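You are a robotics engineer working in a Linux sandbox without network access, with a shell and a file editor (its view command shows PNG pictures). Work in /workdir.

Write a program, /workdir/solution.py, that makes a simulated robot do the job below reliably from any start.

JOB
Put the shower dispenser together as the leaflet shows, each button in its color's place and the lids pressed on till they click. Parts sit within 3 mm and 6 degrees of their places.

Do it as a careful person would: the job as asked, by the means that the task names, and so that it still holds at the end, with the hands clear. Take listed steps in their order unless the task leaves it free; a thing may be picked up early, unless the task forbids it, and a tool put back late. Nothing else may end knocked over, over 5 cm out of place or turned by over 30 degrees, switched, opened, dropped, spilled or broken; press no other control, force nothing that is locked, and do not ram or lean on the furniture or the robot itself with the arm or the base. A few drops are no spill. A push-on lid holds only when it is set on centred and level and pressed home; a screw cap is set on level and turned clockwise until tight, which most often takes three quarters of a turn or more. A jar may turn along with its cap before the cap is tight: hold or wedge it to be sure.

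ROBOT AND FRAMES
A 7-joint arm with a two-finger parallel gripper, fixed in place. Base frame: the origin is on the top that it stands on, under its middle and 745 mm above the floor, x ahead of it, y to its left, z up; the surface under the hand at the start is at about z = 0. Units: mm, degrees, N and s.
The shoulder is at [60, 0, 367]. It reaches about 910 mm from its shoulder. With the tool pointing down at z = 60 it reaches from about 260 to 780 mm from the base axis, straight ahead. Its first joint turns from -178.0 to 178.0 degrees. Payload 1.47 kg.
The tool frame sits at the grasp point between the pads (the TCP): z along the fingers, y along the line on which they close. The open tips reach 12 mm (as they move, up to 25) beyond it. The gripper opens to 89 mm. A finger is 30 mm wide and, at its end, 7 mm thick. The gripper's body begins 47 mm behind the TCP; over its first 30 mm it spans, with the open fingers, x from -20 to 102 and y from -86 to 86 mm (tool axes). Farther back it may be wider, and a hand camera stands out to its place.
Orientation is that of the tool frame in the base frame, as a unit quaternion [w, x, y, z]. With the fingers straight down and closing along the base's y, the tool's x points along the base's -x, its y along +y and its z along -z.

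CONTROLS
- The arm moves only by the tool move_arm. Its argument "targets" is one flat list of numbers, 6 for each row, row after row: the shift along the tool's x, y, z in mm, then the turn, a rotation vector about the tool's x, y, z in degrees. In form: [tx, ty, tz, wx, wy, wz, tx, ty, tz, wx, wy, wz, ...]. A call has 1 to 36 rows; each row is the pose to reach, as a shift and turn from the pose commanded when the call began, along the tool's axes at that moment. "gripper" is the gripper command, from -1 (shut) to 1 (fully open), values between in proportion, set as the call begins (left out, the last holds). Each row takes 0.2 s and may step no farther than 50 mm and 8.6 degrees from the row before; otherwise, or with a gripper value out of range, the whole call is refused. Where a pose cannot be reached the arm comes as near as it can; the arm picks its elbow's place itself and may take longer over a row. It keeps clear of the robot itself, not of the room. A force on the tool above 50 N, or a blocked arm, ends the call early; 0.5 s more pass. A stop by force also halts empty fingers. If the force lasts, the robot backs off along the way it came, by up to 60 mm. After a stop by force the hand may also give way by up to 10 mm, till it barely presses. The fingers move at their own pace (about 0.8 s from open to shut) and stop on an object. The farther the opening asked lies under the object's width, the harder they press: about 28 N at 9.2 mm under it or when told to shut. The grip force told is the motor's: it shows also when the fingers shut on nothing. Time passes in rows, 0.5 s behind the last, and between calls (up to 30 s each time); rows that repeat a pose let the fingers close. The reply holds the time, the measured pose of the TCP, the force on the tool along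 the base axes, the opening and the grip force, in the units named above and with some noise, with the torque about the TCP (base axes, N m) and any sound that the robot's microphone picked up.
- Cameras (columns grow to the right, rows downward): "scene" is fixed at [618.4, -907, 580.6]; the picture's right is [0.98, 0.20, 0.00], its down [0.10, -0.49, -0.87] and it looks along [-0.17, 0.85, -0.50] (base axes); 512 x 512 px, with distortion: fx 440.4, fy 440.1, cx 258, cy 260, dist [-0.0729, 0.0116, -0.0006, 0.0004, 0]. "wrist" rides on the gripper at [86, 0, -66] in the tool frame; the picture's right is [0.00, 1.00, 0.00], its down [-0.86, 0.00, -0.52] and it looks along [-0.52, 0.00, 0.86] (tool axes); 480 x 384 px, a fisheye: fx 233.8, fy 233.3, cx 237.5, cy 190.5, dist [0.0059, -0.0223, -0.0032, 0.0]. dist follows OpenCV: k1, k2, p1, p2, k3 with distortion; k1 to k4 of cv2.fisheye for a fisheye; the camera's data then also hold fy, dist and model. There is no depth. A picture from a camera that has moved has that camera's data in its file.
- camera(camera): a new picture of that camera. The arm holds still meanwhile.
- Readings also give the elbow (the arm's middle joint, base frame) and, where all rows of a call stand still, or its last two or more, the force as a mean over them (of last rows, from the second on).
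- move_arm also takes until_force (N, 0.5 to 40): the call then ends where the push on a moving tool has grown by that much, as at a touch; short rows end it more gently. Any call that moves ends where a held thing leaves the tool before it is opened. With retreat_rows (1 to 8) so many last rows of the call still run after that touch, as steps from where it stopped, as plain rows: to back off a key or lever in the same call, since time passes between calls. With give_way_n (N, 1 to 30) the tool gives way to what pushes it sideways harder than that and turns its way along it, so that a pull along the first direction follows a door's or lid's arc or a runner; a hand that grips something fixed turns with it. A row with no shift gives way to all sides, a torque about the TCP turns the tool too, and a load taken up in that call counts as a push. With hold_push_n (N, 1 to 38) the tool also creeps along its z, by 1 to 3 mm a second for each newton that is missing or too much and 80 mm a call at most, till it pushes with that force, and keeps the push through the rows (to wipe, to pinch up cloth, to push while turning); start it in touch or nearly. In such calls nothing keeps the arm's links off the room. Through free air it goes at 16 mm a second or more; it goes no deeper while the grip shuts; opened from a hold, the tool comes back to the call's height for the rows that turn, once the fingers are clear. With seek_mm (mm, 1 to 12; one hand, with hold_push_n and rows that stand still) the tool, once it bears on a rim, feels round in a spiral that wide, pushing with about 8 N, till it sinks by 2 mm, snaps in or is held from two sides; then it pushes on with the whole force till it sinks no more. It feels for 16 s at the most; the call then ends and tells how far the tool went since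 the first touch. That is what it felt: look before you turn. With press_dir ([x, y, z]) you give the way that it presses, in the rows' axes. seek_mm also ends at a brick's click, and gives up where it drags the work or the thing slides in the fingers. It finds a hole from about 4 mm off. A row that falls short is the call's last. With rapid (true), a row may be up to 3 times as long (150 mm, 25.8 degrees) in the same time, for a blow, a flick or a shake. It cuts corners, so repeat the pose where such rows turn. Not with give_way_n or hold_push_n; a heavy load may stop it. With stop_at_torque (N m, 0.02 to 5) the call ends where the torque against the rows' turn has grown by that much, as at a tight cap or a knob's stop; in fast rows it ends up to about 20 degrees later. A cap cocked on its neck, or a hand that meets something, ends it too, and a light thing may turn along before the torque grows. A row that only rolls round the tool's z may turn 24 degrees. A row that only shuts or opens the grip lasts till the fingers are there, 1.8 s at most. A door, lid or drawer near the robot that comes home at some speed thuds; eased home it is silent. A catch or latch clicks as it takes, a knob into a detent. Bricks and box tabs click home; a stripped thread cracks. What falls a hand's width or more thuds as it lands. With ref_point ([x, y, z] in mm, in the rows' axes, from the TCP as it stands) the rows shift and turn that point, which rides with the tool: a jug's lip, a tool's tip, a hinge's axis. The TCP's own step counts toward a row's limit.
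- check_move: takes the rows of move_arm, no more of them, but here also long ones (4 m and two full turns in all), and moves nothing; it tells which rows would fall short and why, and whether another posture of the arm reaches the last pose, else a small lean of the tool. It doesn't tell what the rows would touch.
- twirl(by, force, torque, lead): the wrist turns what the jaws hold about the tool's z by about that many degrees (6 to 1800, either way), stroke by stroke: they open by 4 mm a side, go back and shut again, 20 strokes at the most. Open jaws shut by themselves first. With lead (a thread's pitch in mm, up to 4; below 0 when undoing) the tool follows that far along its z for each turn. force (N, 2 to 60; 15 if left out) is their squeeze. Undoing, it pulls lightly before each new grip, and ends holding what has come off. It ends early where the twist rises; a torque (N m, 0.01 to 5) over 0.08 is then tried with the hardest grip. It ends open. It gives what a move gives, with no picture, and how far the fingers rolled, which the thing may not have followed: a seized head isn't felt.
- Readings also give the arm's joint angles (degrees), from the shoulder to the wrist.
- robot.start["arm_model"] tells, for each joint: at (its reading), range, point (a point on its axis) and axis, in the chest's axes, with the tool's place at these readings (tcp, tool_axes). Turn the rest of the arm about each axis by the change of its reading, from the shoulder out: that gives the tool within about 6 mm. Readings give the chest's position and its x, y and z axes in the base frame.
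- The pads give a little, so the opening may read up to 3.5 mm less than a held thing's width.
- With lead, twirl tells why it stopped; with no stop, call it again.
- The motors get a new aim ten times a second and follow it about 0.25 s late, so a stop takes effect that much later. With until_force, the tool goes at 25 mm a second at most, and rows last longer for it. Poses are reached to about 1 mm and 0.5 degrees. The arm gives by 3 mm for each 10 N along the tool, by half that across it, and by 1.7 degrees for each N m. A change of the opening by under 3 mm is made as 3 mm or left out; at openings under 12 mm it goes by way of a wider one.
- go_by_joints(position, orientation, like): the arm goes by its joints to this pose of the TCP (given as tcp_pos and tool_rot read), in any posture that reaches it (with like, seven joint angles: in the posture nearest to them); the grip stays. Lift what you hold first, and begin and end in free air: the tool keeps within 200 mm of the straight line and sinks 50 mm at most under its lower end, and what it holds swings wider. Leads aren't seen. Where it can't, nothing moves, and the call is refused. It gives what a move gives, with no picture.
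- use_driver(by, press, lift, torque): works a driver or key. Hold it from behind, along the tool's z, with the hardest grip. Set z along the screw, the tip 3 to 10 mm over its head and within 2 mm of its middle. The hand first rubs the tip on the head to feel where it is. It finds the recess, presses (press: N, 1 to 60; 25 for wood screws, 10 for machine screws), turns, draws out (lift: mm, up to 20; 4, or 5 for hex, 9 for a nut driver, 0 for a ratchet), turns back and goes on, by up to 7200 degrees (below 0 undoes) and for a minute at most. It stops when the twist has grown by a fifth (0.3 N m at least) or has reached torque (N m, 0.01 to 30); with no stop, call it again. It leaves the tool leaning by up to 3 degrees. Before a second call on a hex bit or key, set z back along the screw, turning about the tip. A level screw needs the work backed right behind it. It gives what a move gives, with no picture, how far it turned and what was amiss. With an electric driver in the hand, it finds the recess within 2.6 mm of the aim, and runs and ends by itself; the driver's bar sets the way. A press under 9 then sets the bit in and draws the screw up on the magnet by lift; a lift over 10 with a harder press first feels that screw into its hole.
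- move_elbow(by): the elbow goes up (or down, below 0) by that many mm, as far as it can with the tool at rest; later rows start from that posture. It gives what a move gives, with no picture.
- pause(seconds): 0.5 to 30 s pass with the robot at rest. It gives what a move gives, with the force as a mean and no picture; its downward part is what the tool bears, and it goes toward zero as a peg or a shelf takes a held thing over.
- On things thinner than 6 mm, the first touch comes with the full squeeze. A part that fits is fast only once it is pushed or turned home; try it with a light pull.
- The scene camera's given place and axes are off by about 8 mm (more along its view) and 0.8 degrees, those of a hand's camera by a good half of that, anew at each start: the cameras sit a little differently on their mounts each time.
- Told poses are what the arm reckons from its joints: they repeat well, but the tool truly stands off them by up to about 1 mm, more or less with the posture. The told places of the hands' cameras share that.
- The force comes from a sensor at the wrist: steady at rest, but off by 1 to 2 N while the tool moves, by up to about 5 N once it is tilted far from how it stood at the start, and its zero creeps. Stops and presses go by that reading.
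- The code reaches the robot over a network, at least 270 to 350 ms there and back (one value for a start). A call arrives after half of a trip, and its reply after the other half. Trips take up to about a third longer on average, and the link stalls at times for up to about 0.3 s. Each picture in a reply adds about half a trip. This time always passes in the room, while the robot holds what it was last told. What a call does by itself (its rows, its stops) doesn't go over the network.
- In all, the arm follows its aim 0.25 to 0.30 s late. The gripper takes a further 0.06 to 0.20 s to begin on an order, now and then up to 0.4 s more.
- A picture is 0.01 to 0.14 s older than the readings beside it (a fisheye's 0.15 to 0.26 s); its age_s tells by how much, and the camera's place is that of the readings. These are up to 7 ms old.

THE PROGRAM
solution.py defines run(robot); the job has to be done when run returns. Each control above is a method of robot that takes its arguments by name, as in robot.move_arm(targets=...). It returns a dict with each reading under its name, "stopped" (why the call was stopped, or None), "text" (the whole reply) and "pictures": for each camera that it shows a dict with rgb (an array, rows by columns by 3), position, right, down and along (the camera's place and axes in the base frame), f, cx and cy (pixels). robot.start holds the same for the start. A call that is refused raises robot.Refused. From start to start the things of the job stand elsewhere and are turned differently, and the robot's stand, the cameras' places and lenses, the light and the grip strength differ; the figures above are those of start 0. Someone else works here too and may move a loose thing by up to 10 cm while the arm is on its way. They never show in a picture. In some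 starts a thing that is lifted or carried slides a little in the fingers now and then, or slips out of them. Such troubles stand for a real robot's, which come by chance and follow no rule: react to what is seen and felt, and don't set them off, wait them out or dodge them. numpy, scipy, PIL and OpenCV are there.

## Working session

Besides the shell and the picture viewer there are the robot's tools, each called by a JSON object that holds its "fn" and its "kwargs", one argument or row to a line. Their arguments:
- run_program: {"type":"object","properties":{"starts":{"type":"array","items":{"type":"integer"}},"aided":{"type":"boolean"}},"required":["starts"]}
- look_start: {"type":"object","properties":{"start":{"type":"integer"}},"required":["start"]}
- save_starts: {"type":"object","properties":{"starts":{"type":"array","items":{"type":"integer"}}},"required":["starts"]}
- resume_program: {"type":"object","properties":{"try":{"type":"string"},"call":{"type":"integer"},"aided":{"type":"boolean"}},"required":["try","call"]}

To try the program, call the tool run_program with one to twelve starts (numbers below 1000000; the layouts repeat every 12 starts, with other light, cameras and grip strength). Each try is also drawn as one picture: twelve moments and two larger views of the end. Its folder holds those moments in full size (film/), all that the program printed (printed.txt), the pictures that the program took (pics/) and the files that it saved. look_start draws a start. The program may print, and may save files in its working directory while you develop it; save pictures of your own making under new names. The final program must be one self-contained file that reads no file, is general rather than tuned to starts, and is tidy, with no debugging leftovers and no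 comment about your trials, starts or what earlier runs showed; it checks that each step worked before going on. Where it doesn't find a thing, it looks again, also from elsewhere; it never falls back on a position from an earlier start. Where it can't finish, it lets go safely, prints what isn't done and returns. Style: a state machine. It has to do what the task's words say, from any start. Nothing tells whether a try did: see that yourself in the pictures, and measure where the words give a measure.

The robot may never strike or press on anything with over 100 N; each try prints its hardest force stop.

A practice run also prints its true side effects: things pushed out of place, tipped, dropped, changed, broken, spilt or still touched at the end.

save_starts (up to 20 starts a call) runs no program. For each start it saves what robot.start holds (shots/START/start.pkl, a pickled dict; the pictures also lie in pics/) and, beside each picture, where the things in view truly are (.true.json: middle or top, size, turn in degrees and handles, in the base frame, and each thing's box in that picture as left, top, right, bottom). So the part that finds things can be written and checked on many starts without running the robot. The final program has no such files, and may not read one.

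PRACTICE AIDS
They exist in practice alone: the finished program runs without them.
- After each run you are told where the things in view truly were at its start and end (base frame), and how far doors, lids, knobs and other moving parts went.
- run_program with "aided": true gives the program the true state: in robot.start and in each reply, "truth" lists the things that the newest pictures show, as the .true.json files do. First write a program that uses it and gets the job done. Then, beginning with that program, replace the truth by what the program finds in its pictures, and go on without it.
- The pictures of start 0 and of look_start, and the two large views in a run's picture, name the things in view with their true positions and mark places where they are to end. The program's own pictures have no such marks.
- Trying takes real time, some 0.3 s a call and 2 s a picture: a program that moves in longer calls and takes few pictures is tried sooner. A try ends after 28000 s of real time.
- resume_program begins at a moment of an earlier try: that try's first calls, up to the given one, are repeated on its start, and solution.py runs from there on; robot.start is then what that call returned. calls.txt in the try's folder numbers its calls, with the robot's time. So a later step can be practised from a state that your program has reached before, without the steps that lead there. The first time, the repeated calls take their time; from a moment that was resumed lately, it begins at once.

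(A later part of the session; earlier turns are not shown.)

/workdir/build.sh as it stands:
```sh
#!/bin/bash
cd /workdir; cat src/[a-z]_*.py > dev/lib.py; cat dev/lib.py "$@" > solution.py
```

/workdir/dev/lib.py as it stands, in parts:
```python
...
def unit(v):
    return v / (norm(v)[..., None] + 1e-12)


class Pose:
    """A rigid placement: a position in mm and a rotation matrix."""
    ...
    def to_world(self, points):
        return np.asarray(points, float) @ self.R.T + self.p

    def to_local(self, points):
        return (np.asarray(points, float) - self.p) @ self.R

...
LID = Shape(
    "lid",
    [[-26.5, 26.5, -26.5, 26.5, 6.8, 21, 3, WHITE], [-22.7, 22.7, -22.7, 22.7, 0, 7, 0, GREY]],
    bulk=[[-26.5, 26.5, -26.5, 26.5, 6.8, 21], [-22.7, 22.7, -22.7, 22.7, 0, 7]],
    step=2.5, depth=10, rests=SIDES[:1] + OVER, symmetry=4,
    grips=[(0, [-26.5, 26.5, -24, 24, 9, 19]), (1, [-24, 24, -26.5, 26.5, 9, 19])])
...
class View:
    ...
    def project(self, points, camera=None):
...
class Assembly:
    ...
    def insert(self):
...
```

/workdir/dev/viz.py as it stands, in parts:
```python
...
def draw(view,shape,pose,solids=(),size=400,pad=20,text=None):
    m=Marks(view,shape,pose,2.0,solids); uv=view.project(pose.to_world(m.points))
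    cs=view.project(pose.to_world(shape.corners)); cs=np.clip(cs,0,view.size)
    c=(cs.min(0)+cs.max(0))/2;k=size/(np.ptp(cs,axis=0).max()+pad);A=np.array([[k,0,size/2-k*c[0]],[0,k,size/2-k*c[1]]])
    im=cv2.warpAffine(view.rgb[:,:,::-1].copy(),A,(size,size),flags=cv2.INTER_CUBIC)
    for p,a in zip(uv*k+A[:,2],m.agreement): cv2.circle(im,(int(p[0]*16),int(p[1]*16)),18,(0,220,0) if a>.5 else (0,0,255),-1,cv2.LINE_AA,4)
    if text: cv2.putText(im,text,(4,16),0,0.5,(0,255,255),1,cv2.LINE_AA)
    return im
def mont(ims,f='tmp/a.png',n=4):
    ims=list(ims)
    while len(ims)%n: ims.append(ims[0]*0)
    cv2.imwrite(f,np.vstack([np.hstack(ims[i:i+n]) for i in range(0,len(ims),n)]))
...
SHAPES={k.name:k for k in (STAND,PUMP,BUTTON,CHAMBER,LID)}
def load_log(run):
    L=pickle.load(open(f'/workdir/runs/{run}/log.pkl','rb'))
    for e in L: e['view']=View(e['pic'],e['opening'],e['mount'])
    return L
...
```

```bash
cd /workdir && cat src/k_job.py dev/dbg.py dev/viz.py dev/lay.py dev/ins.py dev/held.py dev/score.py
```

```text
# ---------------------------------------------------------------- the job

IN_HAND = np.array([4.0, 0.3, 4.0, 0.3, 5.0, 0.3])
ON_STAND = np.array([1.5, 1.5, 4.0, 1.0, 1.0, 2.0])
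SEARCH = [(0, 0), (0, -1.7), (0, 1.7), (-2, -0.8), (2, -0.8), (0, -3.4), (-2, 1.7), (2, 1.7)]


class Assembly:
    """The state machine: each state does one step, checks it, and returns the next state."""

    MAX_SETBACKS = 8

    def __init__(self, robot):
        self.robot, self.arm, self.scene = robot, Arm(robot), Scene()
        self.focus = np.zeros(3), np.inf
        self.visited = []
        self.setbacks = 0
        self.part = self.grasp = self.way = self.seat = self.target = None
        self.hover = None

    def run(self):
        state = self.begin
        while state:
            try:
                state = state()
            except Setback as setback:
                print(f"Setback: {setback}.")
                self.setbacks += 1
                state = functools.partial(self.recover, setback.spot) if self.setbacks < self.MAX_SETBACKS else None
        left = [str(seat) for seat in self.scene.seats if not seat.filled]
        print(f"Not done: {', '.join(left)}." if left else "The dispenser is put together.")

    # Getting about

    def travel(self, goals, obstacles, opening=None):
        """Takes the hand to one of some postures; False if there is no way."""
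        opening = max(self.arm.opening, opening or 0)
        for goal, _ in goals:
            for _ in range(3):
                path = obstacles.joint_path(self.arm.joints, goal, opening, self.arm.load)
                if not path:
                    break
                if self.arm.follow(path):
                    return True
        return False

    def look_from(self, tools):
        """A picture from the first of some tool poses that the arm can get to, or None."""
        obstacles = self.scene.obstacles(without=self.part if self.arm.load else None, floor=CARRY_HEIGHT)
        for tool in tools:
            if obstacles.tool_clearance([tool], self.arm.opening, self.arm.load) > 15:
                goals = [goal for goal in obstacles.reach(tool) if goal[1] < 8]
                if self.travel(goals[:3], obstacles):
                    return self.arm.look()
        return None

    def overview(self, least_area):
        """Adds the overview that shows most that is new, if it shows enough."""
        poses = self.scene.table.survey_poses(*self.focus, self.scene.fixtures())
        view = self.look_from(tool for area, tool in poses if area > least_area
                              and all(norm(tool.p - place) > 90 for place in self.visited))
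        if view:
            self.visited.append(view.tool.p)
            self.scene.add(view)
        return view

    @staticmethod
    def aimed_at(point, heading, distance, lean=0.0):
        """The tool pose from which the camera looks straight at a point."""
        R = tool_axes(heading, lean)
        return Pose(point - R @ (WRIST_CAMERA.p + distance * WRIST_CAMERA.R[:, 2]), R)

    def stand_views(self, turn_by, distance):
        stand = self.scene.stand
        return [self.aimed_at(stand.to_world([0, 10, 60]), stand.yaw + 90 + turn_by + aside, distance + more, lean)
                for more in (0, 60) for aside, lean in itertools.product((0, 20, -20), (0, -20))]

    # States that look

    def begin(self):
        pictures, arm = self.robot.start["pictures"], self.arm
        self.scene.table.add(View(pictures["scene"]), self.scene.fixtures())
        self.scene.add(View(pictures["wrist"], arm.opening))
        arm.move(arm.pose.shifted(max(360 - arm.pose.p[2], 0) * Z), opening=Arm.WIDE)
        return self.survey

    def survey(self):
        scene = self.scene
        while self.overview(40000 if self.focus[1] == np.inf else 8000):
            pass
        if not (scene.leaflet or scene.find_leaflet()):
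            raise Setback("the leaflet was not found", np.full(3, np.nan))
        if scene.stand:
            views = [view for view in scene.views if view.sees(scene.stand.to_world(STAND.corners)).mean() > 0.6]
            if not views or agreement(STAND, scene.stand, views, scene.built())[0] > 0.4:
                return self.find_parts if self.arm.mount.any() else self.calibrate
        if not scene.find_stand(calibrate=not self.arm.mount.any()):
            raise Setback("the stand was not found", np.full(3, np.nan))
        return self.find_parts if self.arm.mount.any() else self.calibrate

    def calibrate(self):
        """Finds how the camera sits on the hand, from pictures of the stand from all sides."""
        scene = self.scene
        facing = wrap(np.degrees(np.arctan2(*(scene.stand.p - SHOULDER)[1::-1])) - scene.stand.yaw - 90)
        turns = sorted((0, 90, 180, 270), key=lambda turn_by: (turn_by - facing) % 360)
        views = [view for turn_by in turns if (view := self.look_from(self.stand_views(turn_by, 230)))]
        for view in views:
            view.set_mount(scene.views[0].mount)
        if len(views) < 2:
            raise Setback("the stand could not be seen from close by", scene.stand.p)
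        solids = [(BASE, MOUNT)]
        scene.stand = fit(STAND, scene.stand, views + scene.views, solids, reaches=(6, 4, 3, 2, 1.5, 1.5), calibrate=True)
        if agreement(STAND, scene.stand, views, solids)[0] < 0.45:
            raise Setback("the stand is not where it was seen", scene.stand.p)
        self.arm.mount = views[0].mount
        scene.views += views
        scene.redraw(self.arm.mount)
        scene.leaflet = fit(LEAFLET, scene.leaflet, scene.views, solids + [(scene.stand, STAND.bulk)])
        return self.find_parts

    def find_parts(self):
        scene = self.scene
        if not any(seat.hue is not None for seat in scene.seats) and not scene.read_leaflet(scene.views):
            plan = scene.leaflet.to_world([PLAN_BARS[1], 0, 45])
            view = self.look_from(self.aimed_at(plan, scene.easel.yaw + 90 + aside, distance)
                                  for distance in (300, 380) for aside in (0, 30, -30))
            if not (view and scene.read_leaflet([view])):
                raise Setback("the leaflet could not be read", scene.leaflet.p)
        scene.loose = [part for part in scene.loose if not scene.table.looks[norm(scene.table.points - part.spot).argmin()]]
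        scene.find_parts()
        while scene.missing():
            if self.focus[1] < np.inf:
                self.focus = np.zeros(3), np.inf
                return self.survey
            if not self.overview(1500):
                break
            scene.find_parts()
        return self.choose

    # States that work

    def choose(self):
        """Picks the next part of the leaflet's current step, and how to take it."""
        scene, arm = self.scene, self.arm
        step = next((seat.shape for seat in scene.seats if not seat.filled), None)
        if step is None:
            return self.finish
        free = [seat for seat in scene.seats if seat.shape is step and not seat.filled]
        parts = [part for part in scene.loose if part.shape is step]
        for part in sorted(parts, key=lambda part: (part is not self.part, norm(part.spot - scene.stand.p))):
            planner = Planner(scene, part)
            for _, grasp, way, seat in planner.plans([seat for seat in free if seat.takes(part, scene.seats)])[:6]:
                if self.travel(way.goals[:4], planner.travel, way.opening):
                    self.part, self.grasp, self.way, self.seat = part, grasp, way, seat
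                    return self.pick
        raise Setback(f"no {step.name} was found within reach", np.full(3, np.nan))

    def locate(self, views):
        """Brings the chosen part's pose up to date from close pictures."""
        part, solids = self.part, self.scene.fixtures() + self.scene.others(self.part)
        pose = fit(part.shape, part.pose, views, solids, reaches=(4, 3, 2, 1.5))
        if agreement(part.shape, pose, views[-1:], solids)[0] < 0.4:
            raise Setback(f"the {part.shape.name} is not where it was seen", part.spot)
        part.pose = pose

    def pick(self):
        arm, part, grasp, way = self.arm, self.part, self.grasp, self.way
        arm.move(way.hover, opening=way.opening, settle=3)
        self.hover = way.hover
        views = [arm.look()]
        self.locate(views)
        if self.turned_otherwise(views):
            return self.choose
        out = way.hover.p - way.tool.p
        out *= (part.shape.depth + 14) / out[2]
        arm.reach((part.pose @ grasp.tool).shifted(out))
        views.append(arm.look())
        self.locate(views)
        tool = part.pose @ grasp.tool
        arm.move(tool.shifted(out * 0.8), settle=0)
        arm.move(tool, step=5, until_force=7)
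        if arm.pose.gap(tool)[0] > 2.5:
            raise Setback(f"the fingers met something on their way to the {part.shape.name}", part.spot)
        arm.set_opening(0)
        if not -4 < arm.opening - grasp.width < 2:
            arm.set_opening(way.opening)
            raise Setback(f"the fingers did not close on the {part.shape.name}", part.spot)
        arm.load, arm.grip_width = grasp.load, arm.opening
        arm.reach(way.hover.shifted(tool.p - way.tool.p))
        self.hover = None
        return self.carry

    def turned_otherwise(self, views):
        return False

    def check_load(self, view):
        """Finds in a picture how the held part sits in the fingers."""
        shape, held = self.arm.load
        best = (0.0, None)
        slips = sorted(grid([0, -5, 5], [0], [0, 5, 10, -4], [0], [0, -10, 10], [0]), key=lambda slip: norm(slip * [1, 1, 1, 1, 0.5, 1]))
        pads = view.tool @ Pose((0, 0, 12))
        for slip in slips:
            pose = pads.nudged(slip) @ pads.inv() @ view.tool @ held
            pose = fit(shape, pose, [view], spread=IN_HAND, frame=pads)
            best = max(best, (agreement(shape, pose, [view])[0], pose), key=lambda trial: trial[0])
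            if best[0] > 0.55:
                break
        if best[0] < 0.3:
            raise Setback(f"it is unclear how the {shape.name} sits in the fingers")
        self.grasp = Grasp(shape, best[1].inv() @ view.tool, self.grasp.width)
        self.arm.load = self.grasp.load

    def carry(self):
        """Takes the held part over its seat, or to a clearing if it needs another grasp."""
        scene, arm, part = self.scene, self.arm, self.part
        self.check_load(arm.look())
        planner = Planner(scene, part)
        seating = self.seat and planner.seating(self.grasp, self.seat)
        if seating and self.travel(seating[1].goals, planner.travel):
            self.target, self.way = seating
            return self.insert
        free = [seat for seat in scene.seats if not seat.filled and seat.takes(part, scene.seats)]
        staging = planner.staging(self.grasp, free) or planner.staging(self.grasp, [])
        if staging and self.travel(staging[2].goals, planner.travel):
            _, self.target, self.way = staging
            return self.set_down
        raise Setback(f"there is no way to put the {part.shape.name} anywhere")

    def set_down(self):
        arm, way = self.arm, self.way
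        self.hover = way.hover
        self.check_load(arm.look())
        tool = self.target @ self.grasp.tool
        out = way.hover.p - way.tool.p
        arm.reach(tool.shifted(out * 15 / out[2]))
        arm.move(tool.shifted(-3 * Z), step=2, until_force=4)
        self.part.pose = Pose((arm.pose @ arm.load[1]).p * [1, 1, 0] + self.target.p * Z, self.target.R)
        self.release(way.opening)
        return self.choose

    def release(self, opening):
        self.arm.load = None
        self.arm.set_opening(opening)
        self.arm.move(Pose(self.hover.p + (self.arm.pose.p - self.way.tool.p) * [1, 1, 0], self.arm.pose.R))
        self.hover = None

    def sight_stand(self, view, pictures=()):
        """Brings the stand's pose up to date from a close picture."""
        scene, load = self.scene, self.arm.load
        solids = [(BASE, MOUNT)] + scene.built() + ([(view.tool @ load[1], load[0].bulk)] if load else [])
        pose = fit(STAND, scene.stand, [view], solids, spread=np.array([2, 2, 0.4, 0.1, 0.1, 0.6]), reaches=(4, 3, 2, 1.5))
        if agreement(STAND, pose, [view], solids)[0] < 0.35:
            raise Setback("the stand is not where it was seen", scene.stand.p)
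        return pose

    def lower(self, bottom, rest):
        """Lowers the held part in short steps, yielding to side forces, until it bears or clicks."""
        arm, seat = self.arm, self.seat
        push = np.zeros(3)
        for _ in range(45):
            height = arm.pose.p[2] - bottom
            if arm.clicked or height < -5 or push[2] > (seat.press if height < 4 else min(seat.press, 9)):
                break
            side = push * [1, 1, 0]
            sliding = 5 < height < seat.entry - 5 and push[2] < 1
            arm.shift((0.15 * side + 0.3 * unit(side)) * (norm(side) > 1.2) - (4.0 if sliding else 1.5) * Z)
            push = arm.force - rest
        return push

    def insert(self):
        arm, scene, seat = self.arm, self.scene, self.seat
        self.hover = self.way.hover
        local = scene.stand.inv() @ self.target
        view = arm.look()
        self.check_load(view)
        arm.reach((self.sight_stand(view) @ local @ self.grasp.tool).shifted((seat.entry + 12) * Z))
        view = arm.look()
        self.check_load(view)
        self.target = self.sight_stand(view) @ local
        start = self.target.p + (seat.entry + 3) * Z
        for offset in SEARCH:
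            for _ in range(2):
                arm.shift(start + scene.stand.R @ [*offset, 0] - (arm.pose @ arm.load[1]).p)
            bottom = arm.pose.p[2] - (arm.pose @ arm.load[1]).p[2] + self.target.p[2]
            self.lower(bottom, arm.force)
            short = arm.pose.p[2] - bottom
            if short < 2.5:
                break
            arm.shift((seat.entry + 5 - short) * Z)
        else:
            raise Setback(f"the {seat} stopped {short:.0f} mm short of its seat")
        self.part.pose = arm.pose @ arm.load[1]
        arm.shift(max(arm.force[2] - 1.5, 0) * 0.3 * Z)
        self.release(self.way.opening)
        return self.verify

    def verify(self):
        scene, seat = self.scene, self.seat
        view = self.arm.look()
        scene.loose.remove(self.part)
        pose = fit(seat.shape, self.target, [view], scene.fixtures()[3:], spread=ON_STAND, frame=self.target)
        agreement(seat.shape, pose, [view], scene.fixtures()[3:])
        seat.filled = True
        return self.choose

    def recover(self, spot):
        arm, scene = self.arm, self.scene
        if self.hover:
            arm.move(self.hover)
            self.hover = None
        if arm.load:
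            return self.carry
        if spot is not None:
            self.focus = (np.zeros(3), np.inf) if np.isnan(spot[0]) else (spot * [1, 1, 0], 220.0)
            self.visited, scene.views = [], []
            scene.table.forget()
            arm.set_opening(Arm.WIDE)
            return self.survey
        return self.choose

    def finish(self):
        self.arm.move(self.arm.pose.shifted(60 * Z))
        return None


def run(robot):
    Assembly(robot).run()


# ======== development only
import pickle as _pk, time as _time, traceback as _tb
np.set_printoptions(precision=1, suppress=True, linewidth=170)
LOG = []; _f = open('log.txt', 'w')
def log(*a): print(*a, file=_f, flush=True)
class Spy:
    def __init__(self, robot): self.r = robot; self.start = robot.start; self.Refused = robot.Refused; self.t = 0; self.n = 0; self.truth = robot.start.get('truth')
    def __getattr__(self, name):
        fn = getattr(self.r, name)
        def call(**kw):
            self.n += 1
            try: r = fn(**kw)
            except self.Refused as e:
                log(f'   #{self.n} {name} REFUSED {e}', np.array(kw.get('like', []))); raise
            self.t = r.get('time_s', self.t); self.last = r
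            if name == 'camera': self.truth = r.get('truth'); self.pic = r['pictures'][kw['camera']]
            else:
                extra = {k: v for k, v in kw.items() if k not in ('targets', 'position', 'orientation', 'like')}
                snd = [l for l in r.get('text', '').split('\n') if any(w in l for w in ('sound', 'click', 'thud', 'seek', 'felt', 'first touch'))]
                log(f"   #{self.n} {self.t:.0f}s {name} {extra or ''} -> {np.array(r['tcp_pos'])} F{np.array(r['ft_force'])} w{r['width']}", (r['stopped'] or '')[:40], *snd)
            return r
        return call
def _wrap(cls, name, after=None):
    fn = getattr(cls, name)
    def w(self, *a, **k):
        if after is None: log(f'{name} t={self.robot.t:.0f}', self.part.shape.name if self.part else '', self.seat or '')
        r = fn(self, *a, **k)
        if after: after(self, a, r)
        return r
    setattr(cls, name, w)
for _n in 'survey calibrate find_parts choose pick carry set_down insert verify recover finish press'.split():
    if hasattr(Assembly, _n): _wrap(Assembly, _n)
def _P(p): return None if p is None else (p.p, p.R)
JOB = None
def _look(self, a, view):
    import sys
    f = sys._getframe(2); chain = []
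    while f and len(chain) < 12: chain.append(f.f_code.co_name); f = f.f_back
    j = JOB; sc = j.scene
    LOG.append(dict(n=self.robot.n, pic=self.robot.pic, truth=self.robot.truth, opening=self.opening, mount=self.mount, where=[c for c in chain if c != 'w'][:2],
        load=self.load and (self.load[0].name, _P(self.load[1])), part=j.part and (j.part.shape.name, _P(j.part.pose)), stand=_P(sc.stand), leaflet=_P(sc.leaflet),
        loose=[(p.shape.name, _P(p.pose)) for p in sc.loose], filled=[s.filled for s in sc.seats], seat=j.seat and sc.seats.index(j.seat)))
    log(f'   #{self.robot.n} look {len(LOG) - 1}', LOG[-1]['where'])
_wrap(Arm, 'look', _look)
_agreement = agreement
def agreement(shape, pose, views, solids=()):
    import sys
    r = _agreement(shape, pose, views, solids); who = sys._getframe(1).f_code.co_name
    if who not in ('recognise',): log(f'     {who} {shape.name} agree {r[0]:.2f}/{r[1]} at {pose.p} rot {turn_vector(rot(2, -pose.yaw) @ pose.R)[:2]} yaw {pose.yaw:.1f}')
    return r
_wrap(Assembly, 'check_load', lambda s, a, r: log('     held', s.arm.load[1].p, turn_vector(s.arm.load[1].R.T @ tool_axes(90).T)))
_wrap(Scene, 'find_parts', lambda s, a, r: log('     parts', [(p.shape.name, *p.spot[:2].round().astype(int).tolist(), round(p.pose.yaw), *([p.pose.R[2].round().tolist()] if p.pose.R[2, 2] < .9 else [])) for p in s.loose], 'missing', s.missing()))
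_init = Setback.__init__
def _si(self, reason, *a, **k): log('SETBACK', reason); _init(self, reason, *a, **k)
Setback.__init__ = _si
def run(robot):
    global JOB
    JOB = Assembly(Spy(robot))
    if 'tweak' in globals(): tweak(JOB)
    try: JOB.run()
    except Exception: log(_tb.format_exc()); print(_tb.format_exc()[-900:])
    finally:
        _pk.dump(LOG, open('log.pkl', 'wb')); log('mount', np.round(JOB.arm.mount, 2).tolist())
import sys; sys.path.insert(0,'/workdir/dev')
from lib import *
import pickle, json, time, glob
np.set_printoptions(precision=2,suppress=True,linewidth=170)
def draw(view,shape,pose,solids=(),size=400,pad=20,text=None):
    m=Marks(view,shape,pose,2.0,solids); uv=view.project(pose.to_world(m.points))
    cs=view.project(pose.to_world(shape.corners)); cs=np.clip(cs,0,view.size)
    c=(cs.min(0)+cs.max(0))/2;k=size/(np.ptp(cs,axis=0).max()+pad);A=np.array([[k,0,size/2-k*c[0]],[0,k,size/2-k*c[1]]])
    im=cv2.warpAffine(view.rgb[:,:,::-1].copy(),A,(size,size),flags=cv2.INTER_CUBIC)
    for p,a in zip(uv*k+A[:,2],m.agreement): cv2.circle(im,(int(p[0]*16),int(p[1]*16)),18,(0,220,0) if a>.5 else (0,0,255),-1,cv2.LINE_AA,4)
    if text: cv2.putText(im,text,(4,16),0,0.5,(0,255,255),1,cv2.LINE_AA)
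    return im
def mont(ims,f='tmp/a.png',n=4):
    ims=list(ims)
    while len(ims)%n: ims.append(ims[0]*0)
    cv2.imwrite(f,np.vstack([np.hstack(ims[i:i+n]) for i in range(0,len(ims),n)]))
KINDS={'dispenser stand':(STAND,0),'pump':(PUMP,14),'soap chamber':(CHAMBER,-5),'chamber lid':(LID,0)}
def truth_pose(t):
    shape,dy=KINDS.get(t['name'],(BUTTON,0))
    return shape,Pose.flat(*t['centre'][:2],t['yaw'])@Pose((0,dy,0))
def truth(s):
    out={}
    for f in sum([glob.glob(f'/workdir/shots/{k}/pics/*.true.json') for k in range(s%12,32,12)],[]):
        for t in json.load(open(f))['things']: out[(t['name'],*t['centre'])]=t
    return list(out.values())
SHAPES={k.name:k for k in (STAND,PUMP,BUTTON,CHAMBER,LID)}
def load_log(run):
    L=pickle.load(open(f'/workdir/runs/{run}/log.pkl','rb'))
    for e in L: e['view']=View(e['pic'],e['opening'],e['mount'])
    return L
def true_near(e,shape,p):
    c=[(truth_pose(t)[1],t) for t in e['truth'] or [] if truth_pose(t)[0] is shape and t['name']!='leaflet']
    return min(c,key=lambda x:norm(x[0].p-p)) if c else (None,None)
from viz import *
LY=pickle.load(open('/workdir/dev/layouts.pkl','rb'))
FLOOR=np.array([[-3000,3000,-3000,3000,-100,0.]])
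def layout(s):
    d=LY[s]; t=TableMap(); t.frame=Pose(*d['frame']); t.half=d['half']; E=Pose(*d['easel'])
    th=[(x['name'],*truth_pose(x)) for x in d['things']]
    stand=[p for n,k,p in th if k is STAND][0]; parts=[x for x in th if x[1] is not STAND]
    fixed=[(BASE,MOUNT,3),(t.frame,t.walls(),0),(E,EASEL,8),(E@LEAFLET_ON_EASEL,LEAFLET.bulk,8),(stand,STAND.bulk,1)]
    return t,E,stand,parts,fixed
def scene_from(e,s):
    sc=Scene(); t=layout(s%12)[0]; sc.table.frame,sc.table.half=t.frame,t.half
    sc.stand=Pose(*e['stand']); sc.leaflet=Pose(*e['leaflet']); sc.loose=[Part(SHAPES[n],Pose(*p)) for n,p in e['loose']]
    for seat,f in zip(sc.seats,e['filled']): seat.filled=f
    return sc
import re,sys,numpy as np
run=sys.argv[1]; only=sys.argv[2] if len(sys.argv)>2 else ''
lines=open(f'/workdir/runs/{run}/log.txt').read().split('\n')
yaw=0; on=False; buf=[]; p0=None
num=lambda s:np.array([float(x) for x in s.split()])
def flush():
    global buf
    if buf: print('    ',' '.join(buf)[:int(sys.argv[3]) if len(sys.argv)>3 else 900]); buf=[]
for l in lines:
    m=re.search(r'sight_stand stand agree (\S+) at \[(.*?)\].*yaw (\S+)',l)
    if m: yaw=np.radians(float(m[3])); S=np.array([[np.cos(yaw),-np.sin(yaw),0],[np.sin(yaw),np.cos(yaw),0],[0,0,1]]); p0=None
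    if l.startswith('insert'): flush(); on=only in l; armed=0
    if l and not l.startswith(' ') and not l.startswith(('insert','verify','SETB')): flush(); on=False
    if not on: continue
    if 'sight_stand' in l: armed+=1
    m=re.search(r'#(\d+) \d+s move_arm (\{.*\})? -> \[(.*?)\] F\[(.*?)\] w(\S+) (.*)',l)
    if m and armed>=2 and not m[2]:
        p,F=num(m[3]),num(m[4])
        if p0 is None: p0=p; F0=F; buf.append(f'#{m[1]} z0={p[2]}')
        d=S.T@(p-p0); f=S.T@(F-F0)
        if np.abs(f).max()>0.8 or m[6].strip(): buf.append(f'({d[0]:.1f},{d[1]:.1f},{d[2]:.1f} F{f[0]:.0f},{f[1]:.0f},{f[2]:.0f}{m[6].strip()[:30]})')
        else: buf.append(f'{d[2]:.0f}')
    elif l.startswith(('insert','SETB')) or 'verify' in l and 'agree' in l: flush(); print(l[:150])
flush()
import sys; sys.path.insert(0,'/workdir/dev')
from viz import *
np.set_printoptions(precision=1)
def truth_of(e,shape,p):
    c=[t for t in e['truth'] or [] if t['name']!='leaflet' and truth_pose(t)[0] is shape]
    return min(c,key=lambda t:norm(np.array(t['centre'])-p)) if c else None
if __name__=='__main__':
  L=load_log(sys.argv[1]); out=''
  for i,e in enumerate(L):
    if e['where'][0]=='pick' and out: print(out); out=''
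    if not e['load']: continue
    sh=SHAPES[e['load'][0]]; v=e['view']; H=Pose(*e['load'][1]); t=truth_of(e,sh,v.tool.p)
    if not t: continue
    if not out: out=f"{i} {sh.name} nominal {H.to_world(sh.middle)} lean {np.degrees(np.arccos(np.clip(-v.tool.R[2,2],-1,1))):.0f} w{e['opening']} true:"
    out+=f" {e['where'][0][:3]}{v.tool.to_local(t['centre'])}"
  print(out)
from lay import *
def compare(scene,s,verbose=True):
    t,E,stand,parts,fixed=layout(s%12); out=[]; errs=[]
    left=list(scene.loose)
    for n,shape,P in parts:
        c=[p for p in left if p.shape is shape and norm(p.spot[:2]-P.to_world(shape.middle)[:2])<15]
        if not c: out.append(f'MISSING {n} {P.p[:2].round()}'); continue
        p=c[0]; left.remove(p); tw=P.twist_to(p.pose); per=360/shape.symmetry
        dy=(wrap(p.pose.yaw-P.yaw)+per/2)%per-per/2
        if p.pose.R[2,2]<.9: out.append(f'REST {n} {P.p[:2].round()} {p.pose.R[2].round()}')
        elif abs(dy)>5: out.append(f'YAW {n} {round(dy)}')
        else: errs.append(norm(tw[:2]))
        if shape is BUTTON and not scene.seats[3+['orange','purple','green'].index(n.split()[0])].takes(p,scene.seats): out.append(f'HUE {n}')
    out+=[f'EXTRA {p.shape.name} {p.spot.round()}' for p in left]
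    return out,np.round(np.max(errs),1)
```

View /workdir/start0/pics/000_scene.png

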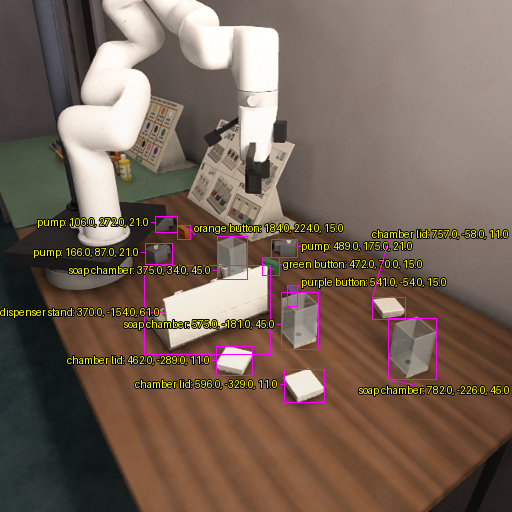

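```bash
cd /workdir && ls runs | tail -30 && ls runs/019_start1 && tail -30 runs/019_start1/printed.txt | cut -c1-200; ls runs/019_start1/film; du -sh runs; df -h /workdir | tail -1
```

```text
004_start5
005_start5
006_start5
007_start5
008_start5
009_start5
011_start0
011_start1
011_start10
011_start11
011_start2
011_start3
011_start4
011_start5
011_start6
011_start7
011_start8
011_start9
012_start11
013_start2
013_start7
014_start0
015_start0
016_start0
017_start0
018_start0
019_start0
019_start1
020_start1
021_start0
calls.txt
film
film.png
log.pkl
log.txt
pics
printed.txt
solution.py
Setback: the pump slipped out of the fingers.
Setback: the pump is not where it was seen.
Setback: the chamber is not where it was seen.
Setback: the chamber is not where it was seen.
Setback: the lid slipped out of the fingers.
Setback: the lid is not where it was seen.
Setback: the left lid stopped 8 mm short of its seat.
Setback: the lid slipped out of the fingers.
Not done: right lid.
00_0s.png
01_35s.png
02_105s.png
03_146s.png
04_204s.png
05_298s.png
06_411s.png
07_571s.png
08_786s.png
09_927s.png
10_1082s.png
11_1205s.png
639M	runs
/dev/vda        252G  2.1G   80G   3% /
```

```bash
cd /workdir && grep -n -B7 -A1 "SETBACK" runs/019_start1/log.txt | cut -c1-170 | head -90
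```

```text
154-   #110 213s move_arm {'gripper': -1.0} -> [ 93.6 242.1  29.4] F[-0.2  0.1  0.7] w67.9 
155-   #111 215s move_arm  -> [125.2 303.4 149.4] F[-0.5  0.3 -0.2] w67.9 
156-carry t=215 pump 
157-   #112 look 25 ['carry', 'run']
158-     check_load pump agree 0.74/88 at [110.  304.1 122. ] rot [-0.1 -0.2] yaw 63.3
159-     held [  8.7 -13.8  26.6] [23.7 23.7 87.8]
160-   #113 219s go_by_joints  -> [365.1  21.9 147.4] F[-0.6 -1.8 -0.1] w24.4 the held thing left the tool; the comman heard: thud
161:SETBACK the pump slipped out of the fingers
162-recover t=219 pump 
--
171-     parts [('chamber', 830, 158, -126), ('pump', 91, 237, 63), ('button', -26, 270, 146), ('chamber', 501, 438, -138), ('chamber', 714, 311, -108), ('lid', 572, 342,
172-choose t=227 pump 
173-   #119 241s go_by_joints  -> [124.8 303.4 147.1] F[-0.1  0.2  0.3] w88.7 
174-pick t=241 pump 
175-   #120 243s move_arm {'gripper': 0.889763779527559} -> [124.4 302.3 147.3] F[-0.3  0.   0.4] w83.5 
176-   #121 look 28 ['pick', 'run']
177-     locate pump agree 0.00/146 at [ 78.3 241.4   1.1] rot [-0.1 -0. ] yaw 66.0
178:SETBACK the pump is not where it was seen
179-recover t=243 pump 
--
385-     verify button agree 0.70/75 at [352.9 206.2  58.9] rot [ 1.1 -0. ] yaw 2.8
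386-choose t=472 button middle button
387-   #260 483s go_by_joints  -> [457.3 396.9 163.5] F[-0.3 -0.4  0.1] w60.0 
388-pick t=483 chamber 
389-   #261 485s move_arm {'gripper': 0.529808773903262} -> [457.1 396.7 163.2] F[-0.4 -0.7 -0.3] w67.9 
390-   #262 look 55 ['pick', 'run']
391-     locate chamber agree 0.09/195 at [563.8 486.1  25.9] rot [23.4 87.8] yaw -110.3
392:SETBACK the chamber is not where it was seen
393-recover t=485 chamber 
--
531-pick t=571 chamber left chamber
532-   #309 573s move_arm {'gripper': 0.529808773903262} -> [711.  310.7 203.5] F[-0.2 -0.5 -0.7] w67.9 
533-   #310 look 65 ['pick', 'run']
534-     locate chamber agree 0.67/239 at [711.2 314.2   0.2] rot [ 0.  -0.1] yaw -109.3
535-   #311 575s move_arm  -> [709.8 310.1 126. ] F[-0.1 -0.5 -0.4] w67.9 
536-   #312 look 66 ['pick', 'run']
537-     locate chamber agree 0.08/236 at [711.3 314.    0.3] rot [ 0.  -0.2] yaw -109.3
538:SETBACK the chamber is not where it was seen
539-recover t=575 chamber left chamber
--
970-     held [ 1.2 -0.  30.5] [ 1.4 -0.1  0. ]
971-   #478 859s go_by_joints  -> [400.   -0.1 150.6] F[ 0.7 -0.2 -0.3] w52.8 
972-set_down t=859 lid left lid
973-   #479 look 98 ['set_down', 'run']
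974-     check_load lid agree 0.61/71 at [400.5  -0.1 120.2] rot [-0.8  0.2] yaw 90.1
975-     held [ 0.9 -0.1 30.7] [ 2.3 -0.  -0. ]
976-   #480 861s move_arm  -> [399.8   0.4  90.3] F[ 0.4  0.  -0.1] w1.2 stopped in row 3: the held thing left th heard: thud
977:SETBACK the lid slipped out of the fingers
978-recover t=861 lid left lid
--
1091-   #535 966s move_arm  -> [518.5  -0.2 151.3] F[ 0.9 -0.3  0.1] w68.7 
1092-choose t=966 lid left lid
1093-   #536 972s go_by_joints  -> [519.   -0.2 151. ] F[ 0.6 -0.3  0.2] w68.7 
1094-pick t=972 lid left lid
1095-   #537 974s move_arm {'gripper': 0.5523059617547805} -> [519.8   0.6 150.9] F[ 0.5 -0.4  0. ] w68.7 
1096-   #538 look 113 ['pick', 'run']
1097-     locate lid agree 0.39/82 at [517.5  -2.4  -0.1] rot [-0.  0.] yaw -136.2
1098:SETBACK the lid is not where it was seen
1099-recover t=974 lid left lid
--
1193-   #613 1089s move_arm  -> [275.9 254.2 204. ] F[-1.8 -0.2 -0.4] w52.8 
1194-   #614 1090s move_arm  -> [276.2 254.5 203.2] F[-4.1 -0.8  1.7] w52.8 
1195-   #615 1092s move_arm  -> [275.9 255.  202.9] F[-2.6 -1.   4.2] w52.8 
1196-   #616 1093s move_arm  -> [275.7 255.1 202.4] F[-3.5 -0.3  5.6] w52.8 
1197-   #617 1095s move_arm  -> [275.6 255.5 202. ] F[-4.3 -0.8  8.2] w52.8 
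1198-   #618 1096s move_arm  -> [275.1 256.4 201.9] F[-4.  -0.7 10.5] w52.8 
1199-   #619 1098s move_arm  -> [274.7 255.8 202.1] F[-1.4  1.1  3.5] w52.8 
1200:SETBACK the left lid stopped 8 mm short of its seat
1201-recover t=1098 lid left lid
--
1323-   #683 1200s move_arm {'gripper': -1.0} -> [514.5  -6.1  31.6] F[ 0.7 -0.1  0.6] w52.8 
1324-   #684 1202s move_arm  -> [513.8  -5.1 150.7] F[0.6 0.2 0.3] w52.8 
1325-carry t=1202 lid right lid
1326-   #685 look 131 ['carry', 'run']
1327-     check_load lid agree 0.61/70 at [513.9  -5.  119.7] rot [-0.1 -2.2] yaw 44.3
1328-     held [-0.4  0.  31.3] [ 1.7  1.6 90. ]
1329-   #686 1205s go_by_joints  -> [506.9  88.1 180.1] F[0.1 1.3 0.4] w6.7 the held thing left the tool; the comman heard: thud
1330:SETBACK the lid slipped out of the fingers
1331-mount [-1.12, -0.21, 8.35, 0.71, 0.04, 0.19, 1.16]
```

```bash
cd /workdir && grep -E "^[a-z]" runs/019_start1/log.txt | awk '{print $1,$2,$3}' | tr '\n' ';' | cut -c1-2500
```

```text
survey t=2 ;calibrate t=44 ;find_parts t=72 ;choose t=72 ;pick t=100 pump;carry t=112 pump;insert t=115 pump;verify t=141 pump;choose t=141 pump;pick t=145 pump;carry t=157 pump;insert t=160 pump;verify t=195 pump;choose t=195 pump;pick t=202 pump;carry t=215 pump;recover t=219 pump;survey t=222 pump;find_parts t=227 pump;choose t=227 pump;pick t=241 pump;recover t=243 pump;survey t=247 pump;find_parts t=252 pump;choose t=252 pump;pick t=266 pump;carry t=278 pump;insert t=282 pump;verify t=305 pump;choose t=305 pump;pick t=312 button;carry t=325 button;insert t=332 button;verify t=358 button;choose t=358 button;pick t=362 button;carry t=374 button;insert t=388 button;verify t=416 button;choose t=416 button;pick t=428 button;carry t=440 button;insert t=443 button;verify t=472 button;choose t=472 button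;pick t=483 chamber;recover t=485 chamber;survey t=489 chamber;find_parts t=497 chamber;choose t=497 chamber;pick t=512 chamber;carry t=524 chamber;insert t=531 chamber;verify t=568 chamber;choose t=568 chamber;pick t=571 chamber;recover t=575 chamber;survey t=580 chamber;find_parts t=586 chamber;choose t=586 chamber;pick t=595 chamber;carry t=608 chamber;insert t=615 chamber;verify t=654 chamber;choose t=654 chamber;pick t=660 chamber;carry t=673 chamber;insert t=678 chamber;verify t=716 chamber;choose t=716 chamber;pick t=724 lid;carry t=736 lid;insert t=740 lid;verify t=778 lid;choose t=778 lid;pick t=784 lid;carry t=796 lid;set_down t=800 lid;choose t=810 lid;pick t=812 lid;carry t=824 lid;set_down t=829 lid;choose t=839 lid;pick t=842 lid;carry t=853 lid;set_down t=859 lid;recover t=861 lid;survey t=865 lid;find_parts t=870 lid;choose t=870 lid;pick t=883 lid;carry t=895 lid;set_down t=899 lid;choose t=908 lid;pick t=911 lid;carry t=924 lid;set_down t=926 lid;choose t=936 lid;pick t=939 lid;carry t=951 lid;set_down t=956 lid;choose t=966 lid;pick t=972 lid;recover t=974 lid;survey t=978 lid;find_parts t=982 lid;choose t=982 lid;pick t=989 lid;carry t=1002 lid;insert t=1008 lid;recover t=1098 lid;carry t=1099 lid;set_down t=1108 lid;choose t=1117 lid;pick t=1124 lid;carry t=1136 lid;insert t=1142 lid;verify t=1180 lid;choose t=1180 lid;pick t=1189 lid;carry t=1202 lid;mount [-1.12, -0.21,;
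```

```bash
cd /workdir && export OMP_NUM_THREADS=1 && ./build.sh && cat > dev/t10.py <<'E'
import sys; sys.path.insert(0,'/workdir/dev')
from viz import *
ims=[]
for run in ['019_start0','019_start1']:
    L=load_log(run); last=None
    for i,e in enumerate(L):
        if e['where'][0]=='pick' and e['part'][0] in('button','chamber') and (i==0 or L[i-1]['where'][0]!='pick') and L[i+1]['where'][0]=='pick':
            sh=SHAPES[e['part'][0]]; P=Pose(*L[i+1]['part'][1]); v=e['view']
            cs=v.project(P.to_world(sh.corners)); size=300
            c=(cs.min(0)+cs.max(0))/2;k=size/(np.ptp(cs,axis=0).max()+16);A=np.array([[k,0,size/2-k*c[0]],[0,k,size/2-k*c[1]]])
            im=cv2.warpAffine(v.rgb[:,:,::-1].copy(),A,(size,size),flags=cv2.INTER_CUBIC)
            cv2.putText(im,f"{run[-1]}:{i} {unit(P.to_local(v.eye)).round(1)}",(4,16),0,0.5,(0,255,255),1,cv2.LINE_AA); ims.append(im)
mont(ims)
print(len(ims))
E
python dev/t10.py
```

```text
12
```

View /workdir/tmp/a.png

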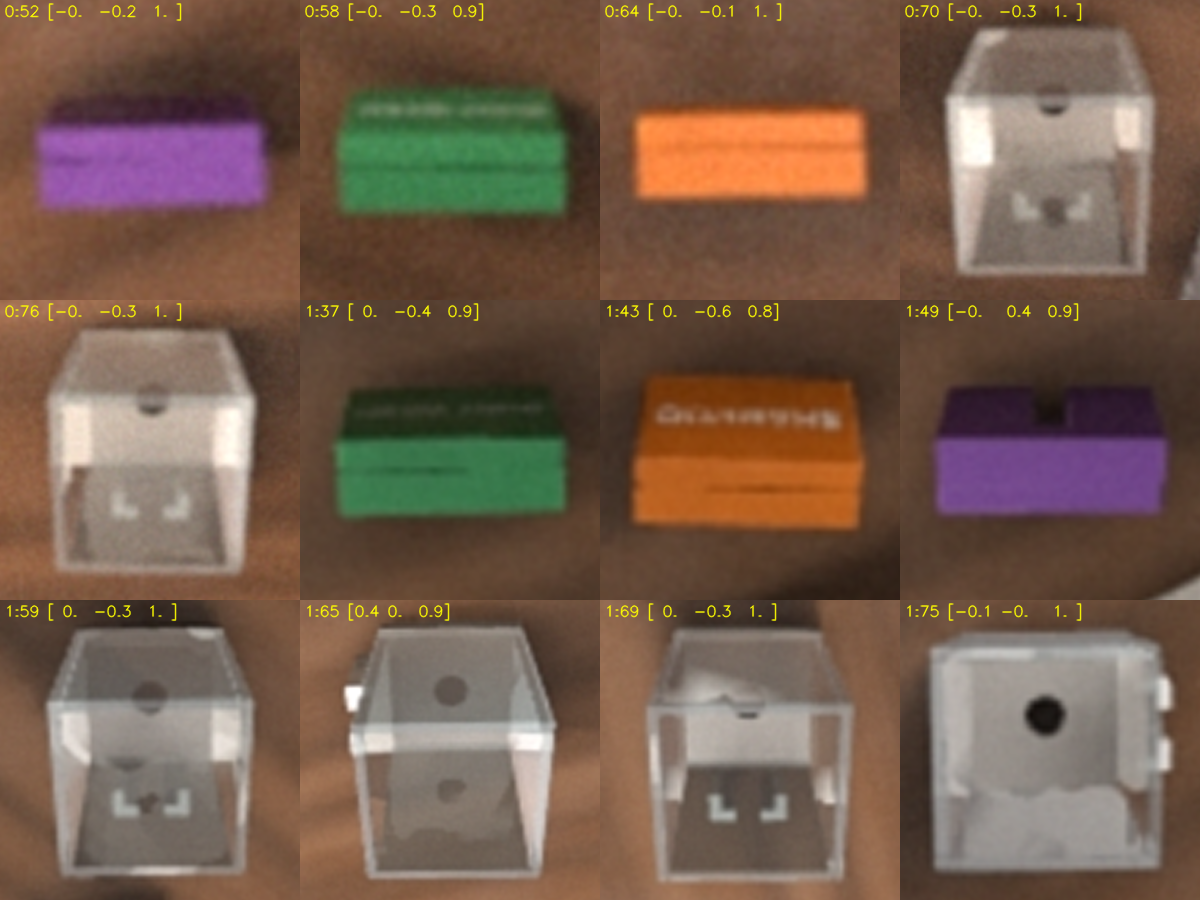

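```bash
cd /workdir && grep -h -B1 "REFUSED" runs/*/log.txt | cut -c1-330 | head -24; grep -h -o "heard: .*" runs/*/log.txt | sort | uniq -c
```

```text
   #4 look 0 ['look_from', 'overview']
   #5 go_by_joints REFUSED it found no way there; nothing moved [-84.4 -40.7   9.9 148.4 -76.3 -19.4  69.4]
   #6 go_by_joints REFUSED it found no way there; nothing moved [-84.4 -40.7   9.9 148.4 -76.3 -19.4  69.4]
   #7 go_by_joints REFUSED it found no way there; nothing moved [-84.4 -40.7   9.9 148.4 -76.3 -19.4  69.4]
   #8 go_by_joints REFUSED it found no way there; nothing moved [-77.7 -81.2   8.6 162.1  13.3  81.5 -15. ]
   #9 go_by_joints REFUSED it found no way there; nothing moved [-77.7 -81.2   8.6 162.1  13.3  81.5 -15. ]
   #10 go_by_joints REFUSED it found no way there; nothing moved [-77.7 -81.2   8.6 162.1  13.3  81.5 -15. ]
--
   #16 31s go_by_joints  -> [  83.6 -354.7  408.4] F[ 0.   0.2 -0.3] w88.8 
   #17 go_by_joints REFUSED it found no way there; nothing moved [-78.8 -60.7   2.7 157.7   3.3  64.9  -3. ]
   #18 go_by_joints REFUSED it found no way there; nothing moved [-78.8 -60.7   2.7 157.7   3.3  64.9  -3. ]
   #19 go_by_joints REFUSED it found no way there; nothing moved [-78.8 -60.7   2.7 157.7   3.3  64.9  -3. ]
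--
   #51 104s go_by_joints  -> [ 205.1 -213.5  332.5] F[-0.1  0.6 -0.3] w88.8 
   #52 go_by_joints REFUSED it found no way there; nothing moved [-78.9 -62.4  13.1 157.2  16.3  67.2 -15. ]
   #53 go_by_joints REFUSED it found no way there; nothing moved [-78.9 -62.4  13.1 157.2  16.3  67.2 -15. ]
   #54 go_by_joints REFUSED it found no way there; nothing moved [-78.9 -62.4  13.1 157.2  16.3  67.2 -15. ]
--
     held [ 1.6  0.2 32.9] [-1.6 -0.1 -0. ]
   #243 go_by_joints REFUSED it found no way there; nothing moved [-144.8    9.   101.9  143.2  -25.2   37.7 -153. ]
   #244 go_by_joints REFUSED it found no way there; nothing moved [-146.1    9.9  101.6  144.2  -26.7   28.6 -153. ]
   #245 go_by_joints REFUSED it found no way there; nothing moved [-145.5   16.3  102.8  134.5  -24.8   38.1 -153. ]
--
   #16 31s go_by_joints  -> [ 217.9 -397.5  387.8] F[0.  0.2 0.2] w88.8 
      3 heard: thud
```

```bash
cd /workdir && export OMP_NUM_THREADS=1 && cat > dev/t11.py <<'E'
import sys; sys.path.insert(0,'/workdir/dev')
from viz import *
L=load_log('019_start1'); ims=[]
idx=[i for i,e in enumerate(L) if e['load'] and e['load'][0]=='lid']
print([(i,L[i]['where'][0]) for i in idx])
for i in [j for j in idx if L[j]['where'][0]=='carry' and L[j-1]['where'][0]=='pick'][:8:2]:
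    e=L[i]; v=e['view']; P=v.tool@Pose(*e['load'][1])
    ims.append(draw(v,LID,P,size=450,text=str(i)))
mont(ims,n=2)
E
python dev/t11.py
```

```text
[(83, 'carry'), (84, 'insert'), (85, 'insert'), (89, 'carry'), (90, 'set_down'), (93, 'carry'), (94, 'set_down'), (97, 'carry'), (98, 'set_down'), (103, 'carry'), (104, 'set_down'), (107, 'carry'), (108, 'set_down'), (111, 'carry'), (112, 'set_down'), (118, 'carry'), (119, 'insert'), (120, 'insert'), (121, 'carry'), (122, 'set_down'), (125, 'carry'), (126, 'insert'), (127, 'insert'), (131, 'carry')]
```

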